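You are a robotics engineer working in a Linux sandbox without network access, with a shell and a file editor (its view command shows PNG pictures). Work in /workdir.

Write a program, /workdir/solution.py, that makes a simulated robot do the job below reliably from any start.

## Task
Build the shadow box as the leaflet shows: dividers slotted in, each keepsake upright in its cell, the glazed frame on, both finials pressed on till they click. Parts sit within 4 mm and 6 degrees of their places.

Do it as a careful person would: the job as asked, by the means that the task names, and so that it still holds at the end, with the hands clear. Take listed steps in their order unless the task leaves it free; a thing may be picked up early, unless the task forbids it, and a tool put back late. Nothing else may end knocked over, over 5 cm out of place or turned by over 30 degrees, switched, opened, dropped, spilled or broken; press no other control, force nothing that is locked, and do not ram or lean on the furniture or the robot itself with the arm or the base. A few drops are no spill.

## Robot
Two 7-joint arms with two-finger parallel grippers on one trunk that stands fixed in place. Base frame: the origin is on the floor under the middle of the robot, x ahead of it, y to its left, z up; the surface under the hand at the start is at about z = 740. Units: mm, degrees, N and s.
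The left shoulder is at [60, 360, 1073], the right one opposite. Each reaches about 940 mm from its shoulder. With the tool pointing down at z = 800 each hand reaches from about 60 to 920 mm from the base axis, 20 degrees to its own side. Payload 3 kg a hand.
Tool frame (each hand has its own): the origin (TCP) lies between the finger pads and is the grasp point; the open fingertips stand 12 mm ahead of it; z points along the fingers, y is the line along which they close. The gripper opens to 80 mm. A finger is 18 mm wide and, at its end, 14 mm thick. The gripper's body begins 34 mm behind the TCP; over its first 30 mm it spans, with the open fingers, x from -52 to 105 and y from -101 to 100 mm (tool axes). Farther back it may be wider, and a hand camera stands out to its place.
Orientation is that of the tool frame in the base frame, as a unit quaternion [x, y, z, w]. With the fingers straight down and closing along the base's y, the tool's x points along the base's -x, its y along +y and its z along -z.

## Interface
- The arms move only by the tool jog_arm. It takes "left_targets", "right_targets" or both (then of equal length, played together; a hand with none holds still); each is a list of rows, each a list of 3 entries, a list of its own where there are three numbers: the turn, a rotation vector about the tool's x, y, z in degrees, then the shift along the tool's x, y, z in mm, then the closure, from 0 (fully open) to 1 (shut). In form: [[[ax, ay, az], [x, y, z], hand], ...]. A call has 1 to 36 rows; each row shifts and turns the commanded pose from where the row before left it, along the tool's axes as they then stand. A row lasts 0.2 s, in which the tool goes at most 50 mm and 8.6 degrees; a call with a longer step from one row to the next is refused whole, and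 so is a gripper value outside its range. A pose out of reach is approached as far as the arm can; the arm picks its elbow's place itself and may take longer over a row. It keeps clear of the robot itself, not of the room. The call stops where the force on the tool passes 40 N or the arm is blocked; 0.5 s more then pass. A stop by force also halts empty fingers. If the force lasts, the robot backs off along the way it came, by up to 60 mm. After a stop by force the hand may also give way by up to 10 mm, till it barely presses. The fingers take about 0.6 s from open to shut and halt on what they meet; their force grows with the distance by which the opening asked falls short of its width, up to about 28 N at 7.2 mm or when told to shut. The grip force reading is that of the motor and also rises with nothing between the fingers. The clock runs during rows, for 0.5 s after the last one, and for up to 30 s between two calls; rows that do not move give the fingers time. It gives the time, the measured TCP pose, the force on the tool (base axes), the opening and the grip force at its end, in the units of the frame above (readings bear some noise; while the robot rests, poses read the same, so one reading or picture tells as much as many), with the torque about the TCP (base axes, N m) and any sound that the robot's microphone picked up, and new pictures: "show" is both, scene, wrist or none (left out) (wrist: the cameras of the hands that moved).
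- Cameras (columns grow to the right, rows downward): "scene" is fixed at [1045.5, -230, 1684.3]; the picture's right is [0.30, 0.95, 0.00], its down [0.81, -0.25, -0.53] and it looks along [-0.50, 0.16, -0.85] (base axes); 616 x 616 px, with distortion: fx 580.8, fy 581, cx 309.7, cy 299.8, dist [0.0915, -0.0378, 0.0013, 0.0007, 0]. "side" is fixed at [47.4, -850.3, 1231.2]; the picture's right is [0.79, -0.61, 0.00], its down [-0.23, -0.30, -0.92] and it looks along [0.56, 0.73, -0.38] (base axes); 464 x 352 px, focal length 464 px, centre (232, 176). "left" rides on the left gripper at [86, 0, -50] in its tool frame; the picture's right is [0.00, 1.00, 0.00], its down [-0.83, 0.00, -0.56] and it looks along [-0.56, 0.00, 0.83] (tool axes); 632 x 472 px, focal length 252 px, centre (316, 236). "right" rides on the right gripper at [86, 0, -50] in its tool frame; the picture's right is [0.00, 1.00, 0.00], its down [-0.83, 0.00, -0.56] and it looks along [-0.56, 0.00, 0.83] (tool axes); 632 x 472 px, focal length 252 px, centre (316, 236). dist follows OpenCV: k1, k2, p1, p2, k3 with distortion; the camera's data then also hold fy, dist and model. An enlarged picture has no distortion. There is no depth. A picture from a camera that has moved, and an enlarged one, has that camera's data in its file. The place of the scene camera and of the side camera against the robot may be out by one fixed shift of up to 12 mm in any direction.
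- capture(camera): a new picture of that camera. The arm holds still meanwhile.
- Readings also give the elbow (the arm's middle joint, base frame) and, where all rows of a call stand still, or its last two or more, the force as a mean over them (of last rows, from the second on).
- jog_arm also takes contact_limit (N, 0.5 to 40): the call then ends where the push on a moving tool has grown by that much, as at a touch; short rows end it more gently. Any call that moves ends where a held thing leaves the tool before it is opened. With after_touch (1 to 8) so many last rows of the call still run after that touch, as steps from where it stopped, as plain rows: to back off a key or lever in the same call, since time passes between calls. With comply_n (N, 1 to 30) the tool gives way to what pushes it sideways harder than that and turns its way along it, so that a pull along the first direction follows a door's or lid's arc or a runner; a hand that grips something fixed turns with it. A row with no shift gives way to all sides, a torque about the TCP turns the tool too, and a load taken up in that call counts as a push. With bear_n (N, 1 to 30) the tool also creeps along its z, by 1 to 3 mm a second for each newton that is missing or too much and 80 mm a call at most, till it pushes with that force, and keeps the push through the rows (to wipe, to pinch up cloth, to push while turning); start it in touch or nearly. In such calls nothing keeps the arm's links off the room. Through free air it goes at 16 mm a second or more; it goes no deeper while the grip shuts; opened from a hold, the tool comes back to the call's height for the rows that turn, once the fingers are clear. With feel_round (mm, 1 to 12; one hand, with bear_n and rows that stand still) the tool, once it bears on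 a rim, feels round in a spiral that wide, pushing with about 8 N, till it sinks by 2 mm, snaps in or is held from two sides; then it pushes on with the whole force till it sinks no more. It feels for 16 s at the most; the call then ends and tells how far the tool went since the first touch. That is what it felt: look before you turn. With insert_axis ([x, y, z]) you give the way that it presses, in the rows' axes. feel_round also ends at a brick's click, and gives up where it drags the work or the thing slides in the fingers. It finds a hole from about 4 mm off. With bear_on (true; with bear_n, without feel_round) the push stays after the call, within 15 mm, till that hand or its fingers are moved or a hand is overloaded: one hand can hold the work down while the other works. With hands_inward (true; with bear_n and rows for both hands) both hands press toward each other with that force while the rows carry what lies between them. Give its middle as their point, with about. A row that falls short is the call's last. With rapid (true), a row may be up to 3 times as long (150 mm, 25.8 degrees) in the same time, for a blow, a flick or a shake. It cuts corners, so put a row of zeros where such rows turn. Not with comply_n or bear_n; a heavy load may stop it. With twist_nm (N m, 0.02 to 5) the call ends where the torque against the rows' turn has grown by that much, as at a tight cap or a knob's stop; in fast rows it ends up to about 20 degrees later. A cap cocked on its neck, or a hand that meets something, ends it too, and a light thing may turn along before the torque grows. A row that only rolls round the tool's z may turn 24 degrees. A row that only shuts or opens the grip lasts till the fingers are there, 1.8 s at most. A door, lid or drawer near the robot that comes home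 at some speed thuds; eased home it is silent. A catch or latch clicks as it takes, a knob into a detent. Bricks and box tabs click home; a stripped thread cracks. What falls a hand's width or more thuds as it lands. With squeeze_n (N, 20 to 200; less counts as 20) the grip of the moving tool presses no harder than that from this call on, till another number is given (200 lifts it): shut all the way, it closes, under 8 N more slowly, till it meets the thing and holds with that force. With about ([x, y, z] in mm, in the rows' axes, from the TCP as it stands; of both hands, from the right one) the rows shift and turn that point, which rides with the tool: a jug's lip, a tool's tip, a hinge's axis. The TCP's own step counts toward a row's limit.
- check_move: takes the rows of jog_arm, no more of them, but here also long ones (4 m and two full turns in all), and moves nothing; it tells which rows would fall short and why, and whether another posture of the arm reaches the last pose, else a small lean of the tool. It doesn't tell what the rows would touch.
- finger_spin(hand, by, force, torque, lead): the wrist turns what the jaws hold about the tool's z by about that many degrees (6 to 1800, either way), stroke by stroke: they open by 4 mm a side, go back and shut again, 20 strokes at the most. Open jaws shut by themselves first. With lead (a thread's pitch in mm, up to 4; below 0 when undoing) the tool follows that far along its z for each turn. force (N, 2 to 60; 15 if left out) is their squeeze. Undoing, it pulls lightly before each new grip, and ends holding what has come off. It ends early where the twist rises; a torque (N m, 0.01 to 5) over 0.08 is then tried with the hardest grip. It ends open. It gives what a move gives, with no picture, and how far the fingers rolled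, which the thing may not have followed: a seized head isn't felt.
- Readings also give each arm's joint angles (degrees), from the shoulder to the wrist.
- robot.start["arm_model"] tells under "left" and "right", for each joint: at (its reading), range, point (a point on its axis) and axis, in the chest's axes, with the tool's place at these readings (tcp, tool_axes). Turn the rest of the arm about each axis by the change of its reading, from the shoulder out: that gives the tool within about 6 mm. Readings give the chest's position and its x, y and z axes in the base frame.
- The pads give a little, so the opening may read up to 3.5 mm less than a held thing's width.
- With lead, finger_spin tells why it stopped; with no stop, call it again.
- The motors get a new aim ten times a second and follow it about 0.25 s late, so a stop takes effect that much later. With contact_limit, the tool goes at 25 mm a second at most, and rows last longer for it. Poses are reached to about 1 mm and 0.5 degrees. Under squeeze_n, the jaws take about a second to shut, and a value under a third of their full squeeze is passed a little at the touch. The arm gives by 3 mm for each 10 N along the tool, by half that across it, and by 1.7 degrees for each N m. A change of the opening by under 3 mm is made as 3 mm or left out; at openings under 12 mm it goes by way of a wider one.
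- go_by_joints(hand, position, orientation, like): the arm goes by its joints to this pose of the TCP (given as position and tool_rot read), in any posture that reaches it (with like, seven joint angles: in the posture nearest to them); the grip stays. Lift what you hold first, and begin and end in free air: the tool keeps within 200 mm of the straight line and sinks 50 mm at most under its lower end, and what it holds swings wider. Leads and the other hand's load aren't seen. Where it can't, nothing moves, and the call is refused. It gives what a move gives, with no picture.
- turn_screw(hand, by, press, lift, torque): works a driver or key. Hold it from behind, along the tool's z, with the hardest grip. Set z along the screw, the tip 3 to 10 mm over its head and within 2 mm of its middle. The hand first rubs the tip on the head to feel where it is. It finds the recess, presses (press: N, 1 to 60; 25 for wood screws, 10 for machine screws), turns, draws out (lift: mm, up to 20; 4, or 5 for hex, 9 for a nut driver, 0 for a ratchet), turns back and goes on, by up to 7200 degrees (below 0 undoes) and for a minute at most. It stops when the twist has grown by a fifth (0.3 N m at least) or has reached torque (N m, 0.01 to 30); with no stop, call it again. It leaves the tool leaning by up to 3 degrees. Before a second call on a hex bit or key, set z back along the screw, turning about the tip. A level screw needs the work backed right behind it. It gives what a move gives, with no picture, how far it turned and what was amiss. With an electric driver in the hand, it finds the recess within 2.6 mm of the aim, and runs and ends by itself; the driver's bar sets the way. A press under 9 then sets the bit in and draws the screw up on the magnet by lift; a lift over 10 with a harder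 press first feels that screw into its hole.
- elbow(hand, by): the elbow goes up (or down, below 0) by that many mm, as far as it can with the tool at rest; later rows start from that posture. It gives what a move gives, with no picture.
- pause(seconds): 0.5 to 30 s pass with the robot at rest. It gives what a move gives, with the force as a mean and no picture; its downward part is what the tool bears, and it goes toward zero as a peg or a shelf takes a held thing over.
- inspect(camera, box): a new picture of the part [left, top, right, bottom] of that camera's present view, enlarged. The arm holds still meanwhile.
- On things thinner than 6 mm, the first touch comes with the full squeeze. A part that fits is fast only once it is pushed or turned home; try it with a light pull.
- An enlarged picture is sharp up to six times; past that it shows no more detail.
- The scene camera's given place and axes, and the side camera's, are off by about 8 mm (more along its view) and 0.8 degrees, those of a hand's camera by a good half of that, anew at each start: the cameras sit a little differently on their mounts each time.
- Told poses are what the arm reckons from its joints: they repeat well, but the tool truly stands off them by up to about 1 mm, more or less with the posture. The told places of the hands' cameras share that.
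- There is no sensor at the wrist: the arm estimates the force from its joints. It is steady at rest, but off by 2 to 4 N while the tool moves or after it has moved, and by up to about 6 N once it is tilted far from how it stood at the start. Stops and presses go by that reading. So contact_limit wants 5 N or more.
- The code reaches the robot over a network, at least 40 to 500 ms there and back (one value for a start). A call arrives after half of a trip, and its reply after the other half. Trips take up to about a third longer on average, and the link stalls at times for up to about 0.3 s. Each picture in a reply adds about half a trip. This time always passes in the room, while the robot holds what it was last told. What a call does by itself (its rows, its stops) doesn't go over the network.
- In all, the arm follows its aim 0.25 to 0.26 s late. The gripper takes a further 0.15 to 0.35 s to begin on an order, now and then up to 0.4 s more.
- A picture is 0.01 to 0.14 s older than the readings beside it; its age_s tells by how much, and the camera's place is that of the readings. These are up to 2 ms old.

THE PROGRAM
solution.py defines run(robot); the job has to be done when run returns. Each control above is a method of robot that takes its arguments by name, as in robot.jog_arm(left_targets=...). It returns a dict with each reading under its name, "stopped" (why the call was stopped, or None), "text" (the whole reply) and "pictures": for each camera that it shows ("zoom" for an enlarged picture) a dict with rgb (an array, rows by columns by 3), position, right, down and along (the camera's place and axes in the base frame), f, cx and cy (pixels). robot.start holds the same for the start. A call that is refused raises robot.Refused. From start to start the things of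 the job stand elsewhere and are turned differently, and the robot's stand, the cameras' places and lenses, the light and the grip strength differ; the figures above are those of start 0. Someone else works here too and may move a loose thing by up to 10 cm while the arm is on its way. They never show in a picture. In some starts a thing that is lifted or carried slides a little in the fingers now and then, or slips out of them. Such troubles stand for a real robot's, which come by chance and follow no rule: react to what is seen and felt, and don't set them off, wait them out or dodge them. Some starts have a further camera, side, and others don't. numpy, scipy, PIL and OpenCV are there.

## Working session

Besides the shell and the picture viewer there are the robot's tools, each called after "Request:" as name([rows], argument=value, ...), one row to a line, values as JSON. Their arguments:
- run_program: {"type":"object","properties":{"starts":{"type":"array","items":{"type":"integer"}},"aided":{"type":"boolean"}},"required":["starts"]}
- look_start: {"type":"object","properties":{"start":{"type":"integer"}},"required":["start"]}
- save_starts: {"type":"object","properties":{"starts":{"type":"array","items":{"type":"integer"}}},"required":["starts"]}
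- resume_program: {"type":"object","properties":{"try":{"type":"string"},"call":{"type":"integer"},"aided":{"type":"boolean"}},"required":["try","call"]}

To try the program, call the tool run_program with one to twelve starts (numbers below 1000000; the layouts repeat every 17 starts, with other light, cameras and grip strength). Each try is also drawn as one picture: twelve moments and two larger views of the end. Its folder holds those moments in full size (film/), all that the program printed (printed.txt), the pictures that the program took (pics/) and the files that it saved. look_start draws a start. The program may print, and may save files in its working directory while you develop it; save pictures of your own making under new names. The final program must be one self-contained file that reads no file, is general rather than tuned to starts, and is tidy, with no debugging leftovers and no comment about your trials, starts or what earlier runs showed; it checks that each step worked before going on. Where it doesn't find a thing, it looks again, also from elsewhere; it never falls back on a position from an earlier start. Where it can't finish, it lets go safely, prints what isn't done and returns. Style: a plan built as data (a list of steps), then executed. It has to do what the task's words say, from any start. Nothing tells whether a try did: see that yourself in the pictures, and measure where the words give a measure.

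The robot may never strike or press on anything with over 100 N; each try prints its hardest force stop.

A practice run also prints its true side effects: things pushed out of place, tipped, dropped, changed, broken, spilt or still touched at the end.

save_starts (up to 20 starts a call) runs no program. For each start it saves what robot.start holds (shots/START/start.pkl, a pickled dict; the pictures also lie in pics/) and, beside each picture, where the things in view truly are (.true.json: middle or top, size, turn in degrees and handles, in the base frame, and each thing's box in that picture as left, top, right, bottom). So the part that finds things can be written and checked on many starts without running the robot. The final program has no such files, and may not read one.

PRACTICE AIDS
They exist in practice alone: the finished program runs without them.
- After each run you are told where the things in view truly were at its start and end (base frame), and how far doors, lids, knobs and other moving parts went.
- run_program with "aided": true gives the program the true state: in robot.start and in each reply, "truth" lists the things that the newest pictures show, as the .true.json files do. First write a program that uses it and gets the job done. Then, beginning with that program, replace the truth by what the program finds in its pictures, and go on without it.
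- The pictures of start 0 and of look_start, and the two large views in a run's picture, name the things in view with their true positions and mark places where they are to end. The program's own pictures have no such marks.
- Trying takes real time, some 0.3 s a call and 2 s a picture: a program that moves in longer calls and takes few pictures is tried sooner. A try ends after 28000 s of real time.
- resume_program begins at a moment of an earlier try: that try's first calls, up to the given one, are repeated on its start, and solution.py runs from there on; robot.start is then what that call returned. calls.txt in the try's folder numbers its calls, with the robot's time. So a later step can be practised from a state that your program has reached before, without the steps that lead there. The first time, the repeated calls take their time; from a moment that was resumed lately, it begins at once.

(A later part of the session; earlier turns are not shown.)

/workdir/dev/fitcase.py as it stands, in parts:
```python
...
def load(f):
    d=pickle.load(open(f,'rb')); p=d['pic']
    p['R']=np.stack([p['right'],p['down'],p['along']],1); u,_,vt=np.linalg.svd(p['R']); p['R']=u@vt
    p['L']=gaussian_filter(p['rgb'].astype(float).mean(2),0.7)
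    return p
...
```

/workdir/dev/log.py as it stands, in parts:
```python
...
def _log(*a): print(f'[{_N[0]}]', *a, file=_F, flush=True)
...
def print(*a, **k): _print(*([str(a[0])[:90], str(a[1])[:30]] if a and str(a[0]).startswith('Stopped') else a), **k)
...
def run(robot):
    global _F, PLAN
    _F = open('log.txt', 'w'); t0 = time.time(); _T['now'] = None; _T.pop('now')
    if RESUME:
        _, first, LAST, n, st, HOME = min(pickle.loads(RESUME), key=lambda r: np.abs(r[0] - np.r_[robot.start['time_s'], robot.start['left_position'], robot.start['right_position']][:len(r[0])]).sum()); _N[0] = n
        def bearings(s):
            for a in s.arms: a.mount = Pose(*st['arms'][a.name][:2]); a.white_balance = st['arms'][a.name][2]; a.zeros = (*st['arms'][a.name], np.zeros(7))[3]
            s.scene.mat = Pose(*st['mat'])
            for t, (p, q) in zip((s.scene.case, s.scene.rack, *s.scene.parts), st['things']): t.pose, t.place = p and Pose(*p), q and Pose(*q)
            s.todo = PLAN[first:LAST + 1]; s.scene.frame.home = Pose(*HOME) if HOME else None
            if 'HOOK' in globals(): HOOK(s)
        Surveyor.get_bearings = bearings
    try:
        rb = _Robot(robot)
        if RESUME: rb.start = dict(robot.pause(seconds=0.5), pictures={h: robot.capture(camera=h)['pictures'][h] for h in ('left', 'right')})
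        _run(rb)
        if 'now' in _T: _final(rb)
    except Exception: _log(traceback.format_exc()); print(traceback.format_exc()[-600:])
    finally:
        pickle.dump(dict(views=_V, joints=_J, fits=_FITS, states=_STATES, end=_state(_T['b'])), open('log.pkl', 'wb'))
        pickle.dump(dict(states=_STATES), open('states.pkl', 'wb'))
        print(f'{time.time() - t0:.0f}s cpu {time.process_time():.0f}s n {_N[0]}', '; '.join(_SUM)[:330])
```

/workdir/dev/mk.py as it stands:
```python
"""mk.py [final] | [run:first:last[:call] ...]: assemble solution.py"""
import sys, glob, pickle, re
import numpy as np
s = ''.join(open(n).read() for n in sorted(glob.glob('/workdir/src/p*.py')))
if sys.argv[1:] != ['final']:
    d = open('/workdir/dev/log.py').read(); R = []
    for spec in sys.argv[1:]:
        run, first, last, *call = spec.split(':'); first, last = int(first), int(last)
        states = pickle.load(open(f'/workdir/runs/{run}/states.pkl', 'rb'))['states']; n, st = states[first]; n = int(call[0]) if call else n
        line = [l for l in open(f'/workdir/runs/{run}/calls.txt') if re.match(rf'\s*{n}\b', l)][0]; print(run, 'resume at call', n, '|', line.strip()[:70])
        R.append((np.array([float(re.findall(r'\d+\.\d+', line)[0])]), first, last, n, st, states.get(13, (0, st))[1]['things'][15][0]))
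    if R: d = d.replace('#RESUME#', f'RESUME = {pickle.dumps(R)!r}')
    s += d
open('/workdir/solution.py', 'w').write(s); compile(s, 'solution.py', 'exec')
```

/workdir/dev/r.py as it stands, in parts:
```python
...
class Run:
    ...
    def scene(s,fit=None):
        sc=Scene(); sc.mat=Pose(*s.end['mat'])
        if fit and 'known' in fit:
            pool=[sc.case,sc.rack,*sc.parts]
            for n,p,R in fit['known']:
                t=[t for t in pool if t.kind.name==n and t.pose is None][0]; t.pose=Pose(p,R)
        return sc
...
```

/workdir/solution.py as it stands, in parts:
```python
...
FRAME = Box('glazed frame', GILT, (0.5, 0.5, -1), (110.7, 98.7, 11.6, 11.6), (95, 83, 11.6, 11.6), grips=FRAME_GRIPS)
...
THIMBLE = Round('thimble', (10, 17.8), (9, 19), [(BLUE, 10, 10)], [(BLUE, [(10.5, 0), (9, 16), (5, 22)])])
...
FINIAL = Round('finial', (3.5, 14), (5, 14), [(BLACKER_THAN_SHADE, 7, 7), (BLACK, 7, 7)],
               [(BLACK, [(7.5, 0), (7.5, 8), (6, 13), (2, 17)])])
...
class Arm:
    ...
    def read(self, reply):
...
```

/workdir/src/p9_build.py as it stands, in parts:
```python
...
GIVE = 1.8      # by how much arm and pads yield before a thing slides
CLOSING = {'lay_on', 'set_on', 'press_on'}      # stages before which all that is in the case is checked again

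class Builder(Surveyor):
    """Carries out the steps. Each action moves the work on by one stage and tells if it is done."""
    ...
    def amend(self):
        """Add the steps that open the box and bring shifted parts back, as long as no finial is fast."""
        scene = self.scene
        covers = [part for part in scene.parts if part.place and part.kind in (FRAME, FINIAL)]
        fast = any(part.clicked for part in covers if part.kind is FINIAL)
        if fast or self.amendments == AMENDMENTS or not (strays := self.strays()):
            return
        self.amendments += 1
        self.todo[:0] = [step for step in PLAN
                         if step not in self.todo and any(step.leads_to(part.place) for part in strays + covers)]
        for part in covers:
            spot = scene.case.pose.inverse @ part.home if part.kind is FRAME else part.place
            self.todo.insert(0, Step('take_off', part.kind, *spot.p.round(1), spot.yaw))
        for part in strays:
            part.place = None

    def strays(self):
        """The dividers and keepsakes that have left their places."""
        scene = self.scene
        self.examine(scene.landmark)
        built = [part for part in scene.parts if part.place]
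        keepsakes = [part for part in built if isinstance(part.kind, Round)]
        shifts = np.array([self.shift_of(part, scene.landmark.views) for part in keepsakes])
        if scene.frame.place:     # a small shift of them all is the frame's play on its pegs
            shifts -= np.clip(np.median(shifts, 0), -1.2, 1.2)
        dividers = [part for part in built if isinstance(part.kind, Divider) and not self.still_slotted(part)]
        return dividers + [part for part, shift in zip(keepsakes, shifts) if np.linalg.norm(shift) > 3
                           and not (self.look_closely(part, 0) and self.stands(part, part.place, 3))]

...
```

```bash
cd /workdir && cat src/p8_looking.py
```

```text
# ---------------------------------------------------------------- moving about and looking


def stance(ahead, aside, up, lean, yaw=0):
    """Where the tool stands to look at something, relative to that."""
    return Pose.level(0, 0, 0, yaw) @ Pose((ahead, aside, up), pointing_down(0, lean))


OVERVIEW = [stance(70, 0, 200, -15)]
WIDE_STANCES = [stance(70, aside, 200, -15) for aside in (-70, 70)]
ROUND_STANCES = [stance(0, 75, 100, 0), stance(35, 0, 120, -15), stance(0, -75, 100, 0)]
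SIDE_STANCES = [stance(-40, 0, 75, 12, yaw) for yaw in (-75, 75)]
BOX_STANCES = [stance(35, 75, 165, -15), stance(35, -75, 165, -15)]
ASTRAY_STANCES = [stance(35, 100, 150, -15), stance(70, 0, 165, -15), stance(35, -100, 150, -15)]
CALIBRATION = [(-28, 0, 195, 0, -45), (25, 0, 190, -15, 0), (-70, 0, 175, 18, 0), (-8, 0, 182, 0, 60),
               (-15, 0, 200, 0, 125)]


class Surveyor:
    """Moves the hands over the table and keeps the scene up to date from what they see."""

    def __init__(self, robot):
        self.arms = [Arm(robot, 'left'), Arm(robot, 'right')]
        self.scene, self.active = Scene(), None

    # ------------------------------------------------------------ travel

    def aloft(self, arm, pose):
        """The pose raised, if need be, till the hand and what it holds clear all that stands."""
        outline = [pose(hand_outline(arm.width))]
        held = arm.load and arm.load.thing
        if held:
            outline.append((pose @ arm.load.pose)(held.kind.points))
        highest = self.scene.obstacles(held)[:, 2].max(initial=MAT_Z + 53)
        return pose.shifted(Z * max(0, highest + 9 - np.vstack(outline)[:, 2].min()))

    def way(self, arm, goal, start=None):
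        """Up, across and down; a hand that tips far does so at the height of the higher end."""
        ends = [self.aloft(arm, pose) for pose in (start or arm.aim, goal)]
        if angle_between(*(end.R[:, 2] for end in ends)) > 40:
            ends = [end.at_height(max(end.p[2] for end in ends)) for end in ends]
        return [*ends, goal]

    def go(self, arm, *way, **options):
        """A move that is to meet nothing."""
        if stop := arm.move(*way, **options):
            raise Setback(stop)

    def stops(self, arm, goal):
        """Where to halt on the way. Far out, where a wall may be, the hand doesn't turn much,
        and a long way outward is broken: either would swing the elbow out."""
        start, end, _ = self.way(arm, goal)
        out = [max(0, pose.p[1] * arm.side - 280) for pose in (start, end)]
        if max(out) > 70 and np.linalg.norm(arm.attitude(end) - arm.attitude(start)) > 55:
            return [pose.shifted(-Y * arm.side * far) for pose, far in zip((start, end), out)]
        outward = (end.p - start.p)[1] * arm.side
        if outward > 200 and end.p[1] * arm.side > 200:
            return [end.shifted((start.p - end.p) * 90 / outward)]
        return []

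    def unwind(self, arm):
        """A wound-up arm goes back to a plain posture, high over the table and only with both hands empty."""
        if arm.wound_up and not any(one.load for one in self.arms):
            here = self.aloft(arm, arm.aim)
            inward = Pose((here.p[0], 150 * arm.side, here.p[2]), here.R)
            for retreat in (here, inward, Pose((520, *inward.p[1:]), here.R)):
                if not arm.move(self.aloft(arm, arm.aim), retreat, retreat.at_height(980)):
                    break
            if arm.measured.p[2] > 920:
                arm.unwind()

    def cross(self, arm, goal, **options):
        """Go to the goal over all that stands."""
        self.unwind(arm)
        arm.raise_elbow()
        for stop in self.stops(arm, goal):
            self.go(arm, *self.way(arm, stop), **options)
            arm.raise_elbow()
        self.go(arm, *self.way(arm, goal), **options)

    def park(self, arm):
        rest = Pose((590, 410 * arm.side, 950), pointing_down())
        if np.linalg.norm(arm.aim.p - rest.p) > 20:
            self.cross(arm, rest)

    def make_way_for(self, arm):
        self.active = arm
        for other in self.arms:
            if other is not arm:
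                self.park(other)
        self.unwind(arm)

    def travel(self, arm, goal, **options):
        self.make_way_for(arm)
        self.cross(arm, goal, rest=3, **options)
        if np.linalg.norm(arm.measured.p - goal.p) > 6:
            arm.aim = arm.measured
            raise Setback(f'the {arm.name} hand fell short')

    # ------------------------------------------------------------ looking

    def vantages(self, arm, target, stances, yaw=0):
        """The stances round the target that the arm can take, tipped toward or from it as need be."""
        axis = unit(np.cross(Z, target - arm.shoulder))
        obstacles = self.scene.obstacles()
        poses = []
        for one in stances:
            tipped = (Pose(target, turn(axis * tip) @ turn(Z * yaw)) @ one for tip in (0, -8, 8, -16, 16, -24, 24))
            poses += itertools.islice((pose for pose in tipped if arm.reaches(pose) and
                                       self.scene.room(pose, OPEN, obstacles) > 15), 1)
        return poses

    def views(self, arm, poses, points=None):
        views = []
        for pose in poses:
            arm.width = OPEN
            self.travel(arm, pose)
            views.append(arm.look(points))
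        return views

    def views_of(self, target, stances, yaws=(0,), points=None, arms=None):
        """Views of the target from as many of the stances as one hand can take."""
        arms = sorted(arms or self.arms, key=lambda arm: -arm.side * target[1] - 220 * (arm is self.active))
        choices = [(arm, self.vantages(arm, target, stances, yaw)) for arm in arms for yaw in yaws]
        for arm, poses in sorted(choices, key=lambda choice: -len(choice[1])):
            self.make_way_for(arm)
            if poses and arm.can_follow([self.aloft(arm, arm.aim), *poses]):
                return self.views(arm, poses, points)
        return []

    def sweep(self, shift=0):
        """Views of the whole mat and its surroundings."""
        spots = [(side * (across + shift), along + shift) for side in SIDES
                 for across, along in ((380, 110), (380, -70), (120, -70), (120, 110))]
        return [view for spot in spots for view in self.views_of(self.scene.mat((*spot, 8)), OVERVIEW)]

    def chart(self, views, masks):
        """A map of the mat and the table beside it."""
        extent = self.scene.mat(corners((-570, 570), (-180, 210), (0,)))
        return Map(views, extent.min(0), extent.max(0), 2, masks)

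    # ------------------------------------------------------------ first bearings

    def get_bearings(self):
        """A poor calibration is done over; if it stays poor, it is as good as that arm allows."""
        for shift, least_quality in ((0, 0.65), (70, 0.6), (-50, 0.5)):
            try:
                views = self.find_mat(shift)
                self.find_case(views, least_quality)
                self.scene.mat = fit_edges(MAT, self.scene.mat, views, 22)[0]
                self.find_parts(self.sweep() + views)
                return
            except Setback as setback:
                reason = setback
        raise reason

    def find_mat(self, shift):
        """Find the mat, and take its grey for each camera's white balance."""
        views = []
        for arm in self.arms:
            poses = [Pose((460 + shift, y * arm.side, 1020), pointing_down(0, -15)) for y in (340, 110)]
            views += self.views(arm, poses)
        score, mat = Map(views, (200, -650), (950, 650), 5).seek_box(MAT, TABLE_Z, range(84, 97, 3))[0]
        if score < 0.3:
            raise Setback('the mat was not found')
        points = mat(corners(range(-400, 401, 8), range(-150, 151, 8), (MAT.height,)))
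        for arm in self.arms:
            colours = np.vstack([view.sample(view.raw * view.clear_of()[..., None], view.project(points))
                                 for view in views if view.arm is arm])
            arm.white_balance = 1 / np.nanmedian(colours / (colours.mean(1, keepdims=True) + 1e-3), 0)
        self.scene.mat = mat
        return views

    def find_case(self, views, least_quality):
        """Find the case, calibrate both cameras on it, and tell by its ring which way it faces."""
        case = fit_edges(CASE, self.chart(views, []).seek_box(CASE, MAT_Z)[0][1], views, 36)[0]
        close_views = []
        for arm in reversed(self.arms):
            stances = [stance(*numbers, -arm.side * yaw) for *numbers, yaw in CALIBRATION]
            own = self.views(arm, self.vantages(arm, case(CASE.middle), stances), case(CASE.hull * 1.25))
            guesses = [case @ Pose.level(0, 0, 0, yaw) for yaw in (0, 90)]
            case, quality, arm.mount, arm.zeros = best_fit(calibrate(arm, guess, own) for guess in guesses)
            if quality < least_quality or len(own) < 4:
                arm.mount, arm.zeros = Pose(), np.zeros(7)
                raise Setback(f'the {arm.name} camera did not make out the case')
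            close_views += own
        ends = [case @ symmetry for symmetry in CASE.turns]
        gold = []
        for end in ends:
            ring = end(RING + CIRCLE[:13] * 8.5)
            gold.append(max(np.nan_to_num(view.sample(GOLD.match(view.colours(250)), view.project(ring))).mean()
                            for view in close_views))
        if abs(gold[0] - gold[1]) < 0.15:
            raise Setback('the ring of the case was not found')
        self.scene.case.pose = ends[np.argmax(gold)].at_height(MAT_Z)

    def find_parts(self, views):
        scene = self.scene
        for kinds in ([FRAME], [LONG_DIVIDER, SHORT_DIVIDER]):
            chart = self.chart(views, scene.masks())
            for part in scene.parts:
                if part.kind in kinds:
                    self.assign(part, chart)
        dividers = [part.pose for part in scene.known() if isinstance(part.kind, Divider)]
        if dividers:
            scene.rack.pose = Pose(np.mean([pose.p for pose in dividers], 0), dividers[0].R).at_height(MAT_Z)
        chart = self.chart(views, scene.masks())
        for part in scene.parts:
            if isinstance(part.kind, Round):
                self.assign(part, chart)

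    def assign(self, thing, chart, avoid=()):
        """Put the thing at the likeliest place on the map that is not spoken for."""
        kind = thing.kind
        if isinstance(kind, Round):
            candidates = chart.seek_round(kind, self.scene.ground(chart.at(0)))
        elif thing is self.scene.landmark:      # it is nearly square, and a shove turns it but little
            candidates = chart.seek_box(kind, thing.pose.p[2], thing.pose.yaw + np.arange(-42, 43, 3))
        elif thing.astray:
            candidates = chart.seek_fallen(kind)
        else:
            candidates = chart.seek_box(kind, RACK_Z if isinstance(kind, Divider) else MAT_Z)
        taken = [other.middle for other in self.scene.known(thing)
                 if other.kind in (kind, WATCH, REEL, NEST) and not self.scene.under_glass(other)]
        for score, pose in candidates:
            if score > 0.12 and all(np.linalg.norm((pose(kind.middle) - spot)[:2]) > 16 for spot in (*taken, *avoid)):
                thing.pose = pose
                return True
        return False

    # ------------------------------------------------------------ one thing

    def examine(self, thing, first_yaw=0):
        """Fix the thing's pose from close by; if it is not where it was, look ever farther round."""
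        scene, last, empty = self.scene, thing.pose, []
        if last and self.look_closely(thing, first_yaw):
            return
        thing.astray = True
        if isinstance(thing.kind, Round) and thing.backdrop and self.search_case(thing, first_yaw):
            return
        for search, yaw in enumerate((40, 0, 80, 40)):
            if last and search == 0:
                views = self.views_of(last(thing.kind.middle), WIDE_STANCES)
            else:
                views = self.sweep(20 * (search - 2))
            masks = [] if thing.kind in (CASE, FRAME) else scene.masks(thing, look_inside=search % 2)
            for _ in range(3 if search else 2):
                if views and self.assign(thing, self.chart(views, masks), empty):
                    if self.look_closely(thing, yaw):
                        return
                    empty.append(thing.middle)
                    thing.pose = last
            if search == 0:
                empty.clear()
        raise Setback(f'the {thing.kind.name} was not found')

    def search_case(self, thing, yaw):
        """Look for a round thing wherever the case looks other than it did before the thing was taken."""
        last, extent = thing.pose, self.scene.case.pose(CASE.hull * 1.15)
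        views = self.views(thing.backdrop[0].arm, [view.tool for view in thing.backdrop], extent)
        chart = Map(views, extent.min(0), extent.max(0), 2)
        for score, thing.pose in chart.seek_newcomer(thing.kind, self.scene.ground(chart.at(0)), thing.backdrop):
            if score > 0.35 and self.look_closely(thing, yaw):
                return True
        thing.pose = last
        return False

    def look_closely(self, thing, yaw, arms=None):
        kind = thing.kind
        if isinstance(kind, Round):
            loose_finial = kind is FINIAL and thing.middle[2] < MAT_Z + 40
            stances = ROUND_STANCES + SIDE_STANCES if loose_finial else ROUND_STANCES
            views = self.views_of(thing.middle, stances, (yaw, -yaw), thing.middle + SPHERE * 38)
        else:
            yaws, stances = (yaw, yaw + 45, yaw - 45), BOX_STANCES
            if isinstance(kind, Divider):
                yaws = sorted((wrapped(thing.pose.yaw + flip) for flip in (0, 180)), key=abs)
                stances = ASTRAY_STANCES if thing.astray else stances
            surroundings = thing.pose(kind.hull + (15 + 20 * thing.astray) * np.sign(kind.hull - kind.middle))
            views = self.views_of(thing.middle, stances, yaws, surroundings, arms)
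        if len(views) < 2:
            return False
        if isinstance(kind, Round):
            pose = self.fit_round(thing, views)
            if pose and pose.tilt > 9 and stances is ROUND_STANCES:
                middle = pose(kind.middle)
                views += self.views_of(middle, SIDE_STANCES, (yaw, -yaw), middle + SPHERE * 38, [views[0].arm])
                pose = self.fit_round(thing, views)
        elif thing is self.scene.landmark:
            pose = self.fit_box(thing, thing.pose, views)
        else:
            pose = not thing.astray and self.fit_box(thing, thing.pose, views) or self.fit_fallen(thing, views)
        if pose is None:
            return False
        thing.views = views
        self.scene.update(thing, pose)
        return True

    def patches(self, thing, views, reach):
        return [Patch(view, thing.kind, thing.pose, reach, self.scene.hiding(thing, view.camera.p))
                for view in views]

    def shift_of(self, thing, views):
        """The shift of a round thing from its pose in these views; a long one if they don't show it."""
        if thing.kind is NEST and self.scene.under_glass(thing):
            thing = replace(thing, kind=NEST_EGG)
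        patches, fits = self.patches(thing, views, 7), []
        for guess in (climb(patches, thing.pose, (3, 3, 0, 0, 0)), thing.pose):
            for patch in patches:
                patch.learn(guess, 1.5)
            pose = climb(patches, guess, (1, 1, 0, 0, 0))
            if max(patch.likeness(pose) for patch in patches) < 0.8:
                break
            fits.append((pose.p - thing.pose.p, evidence(patches, pose)))
        return best_fit(fits)[0] if fits else 50 * Z

    def fit_round(self, thing, views):
        kind = thing.kind

        def leaning(near):
            return filter(None, (self.scene.astride(kind, near, shift) for shift in range(-16, 17, 2)))

        patches = self.patches(thing, views, 12)
        pose = fit_round(patches, thing.pose, 12, leaning)
        if kind is FINIAL or thing.astray:
            settled = self.settle(kind, patches, pose)
            if kind is FINIAL or evidence(patches, settled) > 0.96 * evidence(patches, pose):
                pose = settled
        if kind is REEL and pose.tilt > 90:     # both its ends look alike
            pose = kind.lying(pose(kind.middle), -pose.R[:, 2])
        if np.median([patch.likeness(pose) for patch in patches]) < 1.2 or not self.scene.could_rest(thing, pose):
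            return None
        if kind is WATCH and thing.astray and pose.tilt < 45 and sum(shows_hub(view, pose) for view in views) < 2:
            return None
        if pose.tilt < 45 and (tipped := self.scene.astride(kind, pose)):
            tipped = climb(patches, tipped, (1, 1, 0, 0, 0))
            tipped = climb(patches, self.scene.astride(kind, tipped) or tipped, (0.5, 0.5, 0, 0, 0))
            if evidence(patches, tipped) > (1 if kind is FINIAL else 0.92) * evidence(patches, pose):
                return tipped
        if pose.tilt < 9:
            pose = climb(patches, kind.lying(pose(kind.middle), Z), (0.5, 0.5, 0.5, 0, 0))
        return kind.lying(pose(kind.middle), pose.R[:, 2])

    def settle(self, kind, patches, pose):
        """The likeliest way to rest on the ground here; a plain shape or a shadow can mislead a free fit."""
        middle = pose(kind.middle)
        grounds = np.unique(self.scene.ground(middle + CIRCLE * 4).round())
        levels = [z for z in grounds if -7 < middle[2] - kind.middle[2] - z < (7 if kind is FINIAL else 11)]
        guesses = [kind.lying(middle, turn(axis * tilt) @ Z) for tilt in kind.rests
                   for axis in (CIRCLE[::2] if tilt % 180 else [X])]
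        if levels:
            guesses = [guess.shifted(Z * (z - guess(kind.points)[:, 2].min())) for guess in guesses for z in levels]
        fits = (climb(patches, guess, (1, 1, 0 if levels else 1, 0, 0)) for guess in guesses)
        best = max(fits, key=lambda fit: evidence(patches, fit))
        return climb(patches, best, (0.5, 0.5, 0, 8 * (45 < best.tilt < 170), 0))

    def fit_fallen(self, thing, views):
        """A box that has gone astray is found by its colour; unless it has toppled, its edges then tell more."""
        patches = self.patches(thing, views, 30)
        pose = fit_fallen(patches, thing.pose)
        likeness = np.median([patch.likeness(pose) for patch in patches])
        if likeness > 0.6 and (thing.kind is FRAME or pose.tilt < 15):
            return self.fit_box(thing, pose, views) or (pose if likeness > 1.2 else None)
        return pose if likeness > 1.2 else None

    def fit_box(self, thing, start, views):
        """A box is taken to lie level at its usual height unless the views clearly tell otherwise."""
        kind = thing.kind
        level = Pose.level(*start.p[:2], self.scene.rest_height(kind, start), start.yaw)
        near, far = (fit_edges(kind, level, views, reach, guides=self.scene.guides(thing)) for reach in (9, 36))
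        pose, quality = far if far[1] > near[1] + 0.05 else near
        if thing is not self.scene.landmark:
            leeway = (20, 20, 5, 2 if kind is FRAME else 0.01, 4, 10)
            free, free_quality = best_fit(fit_edges(kind, guess, views, 14, leeway) for guess in (start, pose))
            rise = (free(kind.hull) - pose(kind.hull))[:, 2]
            lowest, highest = (-5, 2.5) if kind is FRAME else (-8, 8)
            if (rise.min() < lowest or rise.max() > highest) and free_quality > quality:
                pose, quality = free, free_quality
        convincing = rough_agreement(kind, pose, views) > 0.7 if kind is CASE else quality > 0.4
        return pose if convincing else None
```

```bash
cd /workdir && python - <<'E'
p='src/p9_build.py'; s=open(p).read()
s=s.replace("""        built = [part for part in scene.parts if part.place]
        keepsakes""","""        built = [part for part in scene.parts if part.place and part.kind not in COVERS]
        keepsakes""")
s=s.replace("part.kind in (FRAME, FINIAL)]\n        fast","part.kind in COVERS]\n        fast")
s=s.replace("CLOSING = {","COVERS = (FRAME, FINIAL)\nCLOSING = {")
open(p,'w').write(s)
E
cat > dev/hook_redo.py <<'E'

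_st = Builder.strays; _S = dict(done=False)
def _strays(s):
    r = _st(s); _log('STRAYS', [p.kind.name for p in r]); _SUM.append(f'S{len(r)}')
    if s.todo and s.todo[0].action == 'press_on' and not _S['done']:
        _S['done'] = True
        return r or [next(p for p in s.scene.parts if p.kind is THIMBLE)]
    return r
Builder.strays = _strays
_am = Builder.amend
def _amend(s):
    _am(s); _log('AMEND', [str(t) for t in s.todo])
Builder.amend = _amend
E
python dev/mk.py 078_start303:14:17 078_start304:14:17 081_start301:14:17 081_start302:14:17 && cat dev/hook_redo.py >> solution.py
```

```text
078_start303 resume at call 898 | 898 1717.8 s inspect
078_start304 resume at call 936 | 936 1443.1 s inspect
081_start301 resume at call 954 | 954 1577.8 s inspect
081_start302 resume at call 990 | 990 1682.0 s inspect
```

Request:
resume_program(try="078_start303", call=898, aided=true)

```text
start 303: the program crashed; ended at 1721 s after 3 calls; force stops 0; side effects: none; picture: runs/085_start303/film.png
truly, at the start (base frame, mm): shadow box case middle [499.0, 0.0, 774.0], turned -90.0 degrees; long teal divider middle [494.0, 270.0, 766.0], turned -90.0 degrees; short yellow divider middle [562.0, 270.0, 766.0], turned -90.0 degrees; long teal divider middle [528.0, 270.0, 766.0], turned -90.0 degrees; short yellow divider middle [596.0, 270.0, 766.0], turned -90.0 degrees; red cotton reel middle [275.0, 45.0, 757.0], turned -97.0 degrees; white watch face middle [297.0, 174.0, 753.0], turned -135.0 degrees; tiny green ink bottle middle [345.0, 394.0, 760.0], turned -46.0 degrees; orange toadstool middle [573.0, 144.0, 761.0], turned -66.0 degrees; pink cast rose middle [289.0, -57.0, 757.0], turned -141.0 degrees; blue thimble middle [365.0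, 66.0, 759.0], turned 123.0 degrees; gold cog middle [350.0, 256.0, 754.0], turned -130.0 degrees; purple china knob middle [423.0, 236.0, 759.0], turned -9.0 degrees; small brown nest middle [361.0, 177.0, 760.0], turned 180.0 degrees; glazed gold frame middle [510.0, -275.0, 754.0], turned -90.0 degrees; black finial middle [373.0, -228.0, 756.0], turned 16.0 degrees
truly, at the end (base frame, mm): shadow box case middle [500.0, 2.0, 774.0], turned -90.0 degrees; long teal divider middle [519.0, 2.0, 767.0], turned -90.0 degrees; short yellow divider middle [491.0, -31.0, 767.0], turned 0.0 degrees; long teal divider middle [461.0, 2.0, 767.0], turned -90.0 degrees; short yellow divider middle [490.0, 36.0, 767.0], turned 0.0 degrees; red cotton reel middle [549.0, 68.0, 766.0], turned -99.0 degrees; white watch face middle [556.0, 14.0, 759.0], turned -45.0 degrees; tiny green ink bottle middle [490.0, 71.0, 768.0], turned 78.0 degrees; orange toadstool middle [573.0, 144.0, 761.0], turned -66.0 degrees; pink cast rose middle [491.0, 3.0, 763.0], turned -105.0 degrees; blue thimble middle [489.0, -63.0, 765.0], turned -148.0 degrees; gold cog middle [350.0, 256.0, 754.0], turned -130.0 degrees; purple china knob middle [444.0, 78.0, 768.0], turned 21.0 degrees; small brown nest middle [432.0, -63.0, 766.0], turned 180.0 degrees; glazed gold frame middle [490.0, 1.0, 788.0], turned -91.0 degrees; black finial middle [373.0, -228.0, 756.0], turned 16.0 degrees
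 last):
  File "solution.py", line 2225, in run
    _run(rb)
    ~~~~^^^^
  File "solution.py", line 2095, in run
    builder = Builder(robot)
  File "solution.py", line 1688, in __init__
    super().__init__(robot)
    ~~~~~~~~~~~~~~~~^^^^^^^
  File "solution.py", line 2145, in new
    r = old(*a, **k)
  File "solution.py", line 1314, in __init__
    self.arms = [Arm(robot, 'left'), Arm(robot, 'right')]
                 ~~~^^^^^^^^^^^^^^^
  File "solution.py", line 833, in __init__
    self.model = robot.start['arm_model'][name]
                 ~~~~~~~~~~~^^^^^^^^^^^^^
KeyError: 'arm_model'

Traceback (most recent call last):
  File "solution.py", line 2229, in run
    pickle.dump(dict(views=_V, joints=_J, fits=_FITS, states=_STATES, end=_state(_T['b'])), open('log.pkl', 'wb'))
                                                                                 ~~^^^^^
KeyError: 'b'
```

```bash
cd /workdir && ls shots | head -30 && grep -n "arm_model\|self.model" -r src dev/*.py | head; python - <<'E'
import pickle, numpy as np
np.set_printoptions(suppress=True, precision=1)
for run in ('078_start303','078_start304','081_start301','081_start302'):
    n, st = pickle.load(open(f'/workdir/runs/{run}/states.pkl','rb'))['states'][14]
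    print(run, n, [None if q is None else q[0][:2].tolist() for p,q in st['things']][2:], len(st['arms']['left']))
E
cat runs/081_start301/printed.txt runs/081_start302/printed.txt
```

```text
0
1
10
11
12
13
14
15
16
2
233
3
4
5
6
7
8
9
src/p6_arm.py:34:        self.model = robot.start['arm_model'][name]
src/p6_arm.py:54:        for axis, first, angle in zip(self.model['axis'], self.model['at'], self.joints):
dev/lv.py:16:            e=D['end']['arms'][h]; a.model=st['arm_model'][h]; a.mount=Pose(*e[:2]); a.white_balance=e[2]; a.zeros=e[3] if len(e)>3 else np.zeros(7)
dev/t_joint.py:8:st=pickle.load(open('shots/233/start.pkl','rb')); M=st['arm_model'][HAND]; CH=np.array(st['chest position'])
dev/t_joint2.py:22:    D=pickle.load(open(f'runs/{RUN}/log.pkl','rb')); M=st['arm_model'][HAND]
dev/t_joint3.py:16:    for h,a in arms.items(): a.model=st['arm_model'][h]; a.zeros=np.zeros(7)
dev/t_unwind.py:5:    m=s['arm_model'][h]; M=np.eye(3); t=np.zeros(3); pts=[]
dev/t_unwind.py:19:                q0=np.array(s['arm_model'][h]['at']); P=np.array([fk(h,np.array(q)*(1-u)+q0*u)[0] for u in np.linspace(0,1,21)])
078_start303 898 [[0.0, 29.0], [0.0, -29.0], [-33.0, 0.0], [33.0, 0.0], None, None, [-66.0, 58.0], [66.0, 0.0], [0.0, 0.0], None, [66.0, -58.0], None, None, [0.0, 0.0], None, None] 4
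078_start304 936 [[0.0, -29.0], [0.0, 29.0], [-33.0, 0.0], [33.0, 0.0], None, [0.0, 58.0], [-66.0, 58.0], [66.0, 0.0], [0.0, 0.0], [-66.0, 0.0], [66.0, -58.0], [0.0, -58.0], [-66.0, -58.0], [0.0, 0.0], None, None] 4
081_start301 954 [[0.0, 29.0], [0.0, -29.0], [-33.0, 0.0], [33.0, 0.0], [66.0, 58.0], [0.0, 58.0], [-66.0, 58.0], [66.0, 0.0], [0.0, 0.0], [-66.0, 0.0], [66.0, -58.0], [0.0, -58.0], [-66.0, -58.0], [0.0, 0.0], None, None] 4
081_start302 990 [[0.0, 29.0], [0.0, -29.0], [-33.0, 0.0], [33.0, 0.0], [66.0, 58.0], [0.0, 58.0], [-66.0, 58.0], [66.0, 0.0], [0.0, 0.0], [-66.0, 0.0], [66.0, -58.0], [0.0, -58.0], [-66.0, -58.0], [0.0, 0.0], None, None] 4
1619s cpu 127s n 1069 FINAL cotton[ 0.4  2.9 -0.5]t0; 301:watch face has been moved; A6; 707:redo short ; 712:redo watch ; 728:slide; 740:redo china ; 756:slide; 805:redo glazed; A5; 850:redo glazed; 899:slide; A3; 916:redo glazed; A2
1715s cpu 136s n 1097 FINAL ; A5; 659:redo short ; 664:redo china ; 680:slide; 731:aside china knob; 742:slide; 769:fingers met something on their way to ch; 783:aside china knob; 783:no hand can get at china knob; 835:redo glazed; A5; 885:redo glazed; 933:slide; A3; 950:redo glazed; A2
```

```bash
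cd /workdir && python - <<'E'
p='dev/mk.py'; s=open(p).read()
s=s.replace("f'RESUME = {pickle.dumps(R)!r}')","f'RESUME = {pickle.dumps(R)!r}\\nMODEL = {pickle.load(open(\"/workdir/shots/233/start.pkl\", \"rb\"))[\"arm_model\"]!r}')")
open(p,'w').write(s)
p='dev/log.py'; s=open(p).read()
s=s.replace("dict(robot.pause(seconds=0.5), pictures","dict(robot.pause(seconds=0.5), arm_model=MODEL, pictures")
open(p,'w').write(s)
E
python dev/mk.py 078_start303:14:17 && cat dev/hook_redo.py >> solution.py; grep -n "^MODEL" solution.py | cut -c1-200; sed -n 25,60p src/p6_arm.py
```

```text
078_start303 resume at call 898 | 898 1717.8 s inspect
2210:MODEL = {'left': {'at': [-3.1, -18.04, 1.76, 144.61, 0.7, 53.46, -1.77], 'range': [[-164.0, 164.0], [-99.0, 99.0], [-164.0, 164.0], [6.0, 174.0], [-164.0, 164.0], [-33.0, 179.0], [-209.0, 119.0]]


class Arm:
    """One arm: where it is aimed, what it reads, what it holds and how its camera sits."""

    def __init__(self, robot, name):
        self.robot, self.name = robot, name
        self.side = 1 if name == 'left' else -1
        self.shoulder = robot.start['chest position'] + SHOULDER * (1, self.side, 1)
        self.model = robot.start['arm_model'][name]
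        self.mount, self.zeros, self.white_balance = Pose(), np.zeros(7), np.ones(3, np.float32)
        self.load, self.clicks, self.stuck = None, 0, False
        self.read(robot.start)
        self.aim, self.width = self.measured, OPEN
        self.first_view = View(robot.start['pictures'][name], self)
        self.lens = self.measured.inverse @ self.first_view.told

    def read(self, reply):
        *axis, cosine = reply[f'{self.name}_tool_rot']
        angle = 2 * math.degrees(math.atan2(np.linalg.norm(axis), cosine))
        self.measured = Pose(reply[f'{self.name}_position'], turn(unit(axis) * angle))
        self.opening = reply[f'{self.name}_gripper_width']
        self.elbow, self.joints = np.array(reply[f'{self.name}_elbow']), reply[f'{self.name}_joint angles']
        self.clicks += any(sound in str(reply.get('heard')) for sound in ('snap', 'click'))
        return reply

    def joint_axes(self):
        """The directions of the joints' axes as they now stand."""
        axes, R = [], np.eye(3)
        for axis, first, angle in zip(self.model['axis'], self.model['at'], self.joints):
            axes.append(R @ axis)
            R = R @ turn(unit(axis) * (angle - first))
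        return np.array(axes)

    def holds(self):
        return self.load is not None and self.opening > max(self.load.opening - 3, self.load.opening / 2)
```

Request:
resume_program(try="078_start303", call=898, aided=true)

```text
start 303: the program ran to its end; ended at 2517 s after 431 calls; force stops 1, the hardest at 40 N; side effects: none; picture: runs/086_start303/film.png
truly, at the start (base frame, mm): shadow box case middle [499.0, 0.0, 774.0], turned -90.0 degrees; long teal divider middle [494.0, 270.0, 766.0], turned -90.0 degrees; short yellow divider middle [562.0, 270.0, 766.0], turned -90.0 degrees; long teal divider middle [528.0, 270.0, 766.0], turned -90.0 degrees; short yellow divider middle [596.0, 270.0, 766.0], turned -90.0 degrees; red cotton reel middle [275.0, 45.0, 757.0], turned -97.0 degrees; white watch face middle [297.0, 174.0, 753.0], turned -135.0 degrees; tiny green ink bottle middle [345.0, 394.0, 760.0], turned -46.0 degrees; orange toadstool middle [573.0, 144.0, 761.0], turned -66.0 degrees; pink cast rose middle [289.0, -57.0, 757.0], turned -141.0 degrees; blue thimble middle [365.0, 66.0, 759.0], turned 123.0 degrees; gold cog middle [350.0, 256.0, 754.0], turned -130.0 degrees; purple china knob middle [423.0, 236.0, 759.0], turned -9.0 degrees; small brown nest middle [361.0, 177.0, 760.0], turned 180.0 degrees; glazed gold frame middle [510.0, -275.0, 754.0], turned -90.0 degrees; black finial middle [373.0, -228.0, 756.0], turned 16.0 degrees
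truly, at the end (base frame, mm): shadow box case middle [499.0, 2.0, 774.0], turned -90.0 degrees; long teal divider middle [519.0, 2.0, 767.0], turned -90.0 degrees; short yellow divider middle [490.0, -31.0, 767.0], turned 0.0 degrees; long teal divider middle [461.0, 3.0, 767.0], turned -90.0 degrees; short yellow divider middle [490.0, 36.0, 767.0], turned 0.0 degrees; red cotton reel middle [549.0, 68.0, 766.0], turned -99.0 degrees; white watch face middle [556.0, 14.0, 759.0], turned -45.0 degrees; tiny green ink bottle middle [490.0, 71.0, 768.0], turned 78.0 degrees; orange toadstool middle [573.0, 144.0, 761.0], turned -66.0 degrees; pink cast rose middle [491.0, 3.0, 763.0], turned -105.0 degrees; blue thimble middle [489.0, -63.0, 765.0], turned -148.0 degrees; gold cog middle [350.0, 256.0, 754.0], turned -130.0 degrees; purple china knob middle [444.0, 78.0, 768.0], turned 21.0 degrees; small brown nest middle [431.0, -62.0, 766.0], turned 180.0 degrees; glazed gold frame middle [490.0, 2.0, 788.0], turned -91.0 degrees; black finial middle [489.0, -100.0, 803.0], turned 29.0 degrees
624s cpu 51s n 1326 FINAL watch [ 8.5 12.  -0.5]t180; S0; 1011:aside finial; 1043:redo finial; 1052:aside finial; 1087:redo glazed; S0; 1140:redo glazed; S0; 1178:redo finial; 1227:redo finial; S0; S0
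```

```bash
cd /workdir; grep -n "STEP\|SETBACK\|AMEND\|STRAYS\|shift_of\|passed\|stopped\|force" runs/086_start303/log.txt | cut -c1-220 | head -120; grep -n -i "stop" runs/086_start303/calls.txt | head
```

```text
1:[898] STEP 14 set on the finial at (103, 0)
11:[921]     shift_of finial [-0.1 -0.3]
24:[946] STEP 15 set on the finial at (-103, 0)
36:[974]     shift_of finial [ 0.1 -0.5]
41:[985]       jog right {'contact_limit': 7} [492.9, 105.7, 811.6] F [-2.6, -0.8, -0.1] w 13.9 ["stopped in row 4 (right hand): TOUCH row's line, as far along as the tool got"]
52:[1004]     shift_of cotton reel [0.2 1.4]
53:[1004]     shift_of thimble [-0.5  0.7]
54:[1004]     shift_of rose [0.7 1.7]
55:[1004]     shift_of nest [0.2 1.3]
56:[1004] STRAYS []
57:[1004] AMEND ['take off the finial at (103.0, 0.0)', 'take off the finial at (-103.0, 0.0)', 'take off the glazed frame at (273.6, 24.7)', 'stand in the thimble at (66, 0)', 'lay on the glazed frame at (0, 0)', 'set o
58:[1004] STEP 13 take off the finial at (103.0, 0.0)
65:[1018]     shift_of finial [0.3 0.6]
76:[1043] STEP 13 take off the finial at (-103.0, 0.0)
85:[1061]     shift_of finial [ 1.1 -0. ]
96:[1087] STEP 13 take off the glazed frame at (273.6, 24.7)
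118:[1127] STEP 7 stand in the thimble at (66, 0)
126:[1140]     shift_of cotton reel [ 0.4 -0.3]
127:[1140]     shift_of thimble [-1.3 -1.1]
128:[1140]     shift_of rose [0.4 0.4]
129:[1140]     shift_of nest [-0.5  0.5]
130:[1140] STRAYS []
131:[1140] AMEND ['lay on the glazed frame at (0, 0)', 'set on the finial at (103, 0)', 'set on the finial at (-103, 0)', 'press on the finial at (103, 0)', 'press on the finial at (-103, 0)']
132:[1140] STEP 13 lay on the glazed frame at (0, 0)
157:[1178]     shift_of cotton reel [0.5 0.7]
158:[1178]     shift_of thimble [-0.2 -0.1]
159:[1178]     shift_of rose [1.2 1. ]
160:[1178]     shift_of nest [0.5 0.7]
161:[1178] STRAYS []
162:[1178] AMEND ['set on the finial at (103, 0)', 'set on the finial at (-103, 0)', 'press on the finial at (103, 0)', 'press on the finial at (-103, 0)']
163:[1178] STEP 14 set on the finial at (103, 0)
173:[1199]     shift_of finial [0.9 0. ]
178:[1210]       jog right {'contact_limit': 7} [486.6, -99.2, 814.9] F [-0.1, 0.0, -0.8] w 13.7 ["stopped in row 4 (right hand): TOUCH row's line, as far along as the tool got"]
189:[1227] STEP 15 set on the finial at (-103, 0)
198:[1252]     shift_of finial [ 0.2 -0.5]
203:[1261]       jog left {'contact_limit': 7} [490.8, 105.4, 809.4] F [-1.6, 0.4, 2.5] w 14.1 ["stopped in row 4 (left hand): TOUCH row's line, as far along as the tool got"]
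214:[1280]     shift_of cotton reel [0.7 0.6]
215:[1280]     shift_of thimble [0.1 0.9]
216:[1280]     shift_of rose [1.2 0.9]
217:[1280]     shift_of nest [0.6 0.9]
218:[1280] STRAYS []
219:[1280] AMEND ['press on the finial at (103, 0)', 'press on the finial at (-103, 0)']
220:[1280] STEP 16 press on the finial at (103, 0)
227:[1297]       jog right {'contact_limit': 5} [486.9, -100.1, 825.5] F [0.2, 1.5, 0.4] w 0.0 ["stopped in row 5 (right hand): TOUCH row's line, as far along as the tool got"]
228:[1298]       jog right {'bear_n': 20} [487.9, -99.2, 824.7] F [0.0, 0.5, 1.9] w 0.0 ['heard: snap', 'stopped in row 3 (right hand): the force on the tool passed its limit at 40 N (the readings are from after the stop
229:[1299] STEP 17 press on the finial at (-103, 0)
235:[1314]       jog left {'contact_limit': 5} [491.2, 105.6, 824.7] F [-0.3, 0.4, 1.4] w 0.0 ["stopped in row 8 (left hand): TOUCH row's line, as far along as the tool got"]
240:[1321]     shift_of cotton reel [0.4 0.7]
241:[1321]     shift_of thimble [0.1 0.9]
242:[1321]     shift_of rose [1.  1.2]
243:[1321]     shift_of nest [0.6 1.2]
244:[1321] STRAYS []
```

View /workdir/runs/086_start303/film.png

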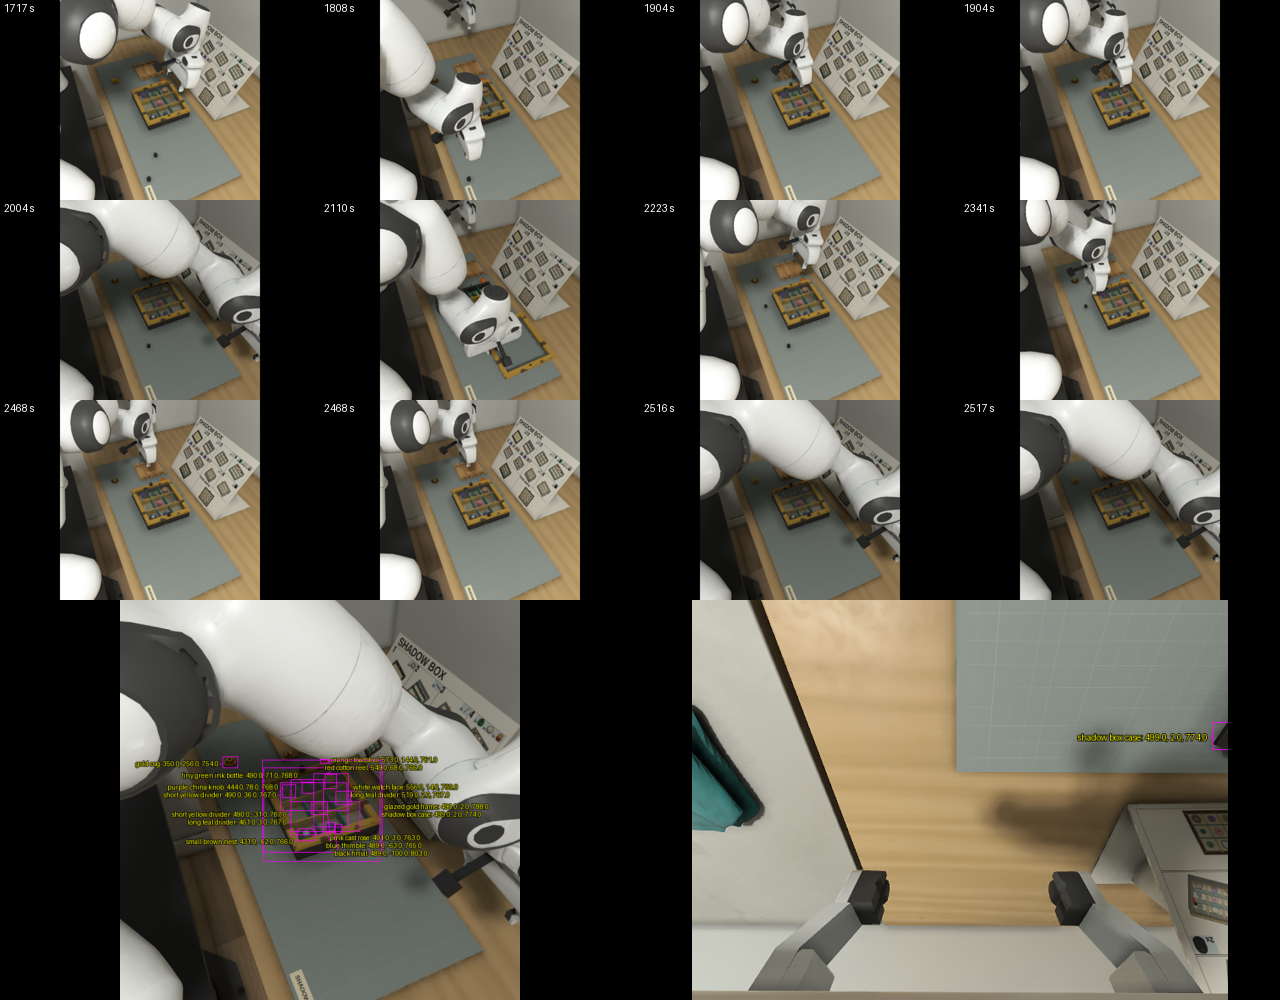

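```bash
cd /workdir && sed -n 226,239p runs/086_start303/log.txt | cut -c1-330; python dev/mk.py final && awk 'length>120{print FILENAME": "FNR}' solution.py; grep -n -i "print(\|open(\|pickle\|truth\|debug\|trial\|start [0-9]" solution.py; python -m pyflakes solution.py 2>&1 | head; cp solution.py final_087.py; rm -rf src_087; cp -r src src_087; sed -n 1,16p solution.py; wc -l solution.py
```

```text
[1296]     align [-0.6  0.1 -0.2] [-0.11, 0.46, 0.0, 0.0] aim [0. 0. 0.]
[1297]       jog right {'contact_limit': 5} [486.9, -100.1, 825.5] F [0.2, 1.5, 0.4] w 0.0 ["stopped in row 5 (right hand): TOUCH row's line, as far along as the tool got"]
[1298]       jog right {'bear_n': 20} [487.9, -99.2, 824.7] F [0.0, 0.5, 1.9] w 0.0 ['heard: snap', 'stopped in row 3 (right hand): the force on the tool passed its limit at 40 N (the readings are from after the stop); the commanded pose is now the measured one']
[1299] STEP 17 press on the finial at (-103, 0)
[1306]     round finial [1302, 1304, 1306] shift [-1.4  0.8  1.1] tilt 11 like [1.9 1.9 2.1] ERR [  0.7 206.6   1.1] true tilt 0 yaw 29.0
[1306]     settle 3 [489.7 106.6 795.8] yaw 0.0 tilt 0.0 up ratio 0.954
[1306]   examined finial [489.8 106.6 795.8] yaw 0.0 tilt 0.0 ERR [  0.8 206.6   1.3] true tilt 0 yaw 29.0
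[1306]   misplacement [1.6 1.3]
[1313]     align [-0.3  0.1  0.2] [0.11, -0.11, 0.0, -0.23] aim [0. 0. 0.]
[1314]       jog left {'contact_limit': 5} [491.2, 105.6, 824.7] F [-0.3, 0.4, 1.4] w 0.0 ["stopped in row 8 (left hand): TOUCH row's line, as far along as the tool got"]
[1315]       jog left {'bear_n': 20} [492.1, 105.7, 823.4] F [-4.6, 3.1, 18.6] w 0.0 ['heard: snap']
[1321]     edges glazed frame [1319, 1321] shift [ 0.4 -0.2 -0. ] -0.04 tilt 0.0 q 0.77 ERR [-0.2  0.6 -0.2] true tilt 0 yaw -91.0
[1321]     edges glazed frame [1319, 1321] shift [ 0.4 -0.2 -0. ] -0.04 tilt 0.0 q 0.78 ERR [-0.2  0.6 -0.2] true tilt 0 yaw -91.0
[1321]   examined glazed frame [489.8   2.6 782. ] yaw -91.0 tilt 0.0 ERR [-0.2  0.6 -0.2] true tilt 0 yaw -91.0
1699:            print('Left out of place:', ', '.join(part.kind.name for part in strays))
1825:            print('A finial is on its peg and pressed hard, but no click was heard.')
2099:        print(f'Stopped: {trouble}. Not done:', '; '.join(map(str, builder.todo)))
2105:        print(f'The hands are not parked: {trouble}.')
python3.13: No module named pyflakes
"""Build the shadow box: dividers, keepsakes, glazed frame, finials.

The hand cameras are calibrated on the empty case, every part is found by laying a model of
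its shape and colour on the pictures, and each step of PLAN is checked before the next begins.
Units: mm, degrees, N.
"""
import contextlib
import itertools
import math
from dataclasses import dataclass, replace

import cv2
import numpy as np
from scipy.ndimage import gaussian_filter, uniform_filter1d
from scipy.optimize import minimize

2105 solution.py
```

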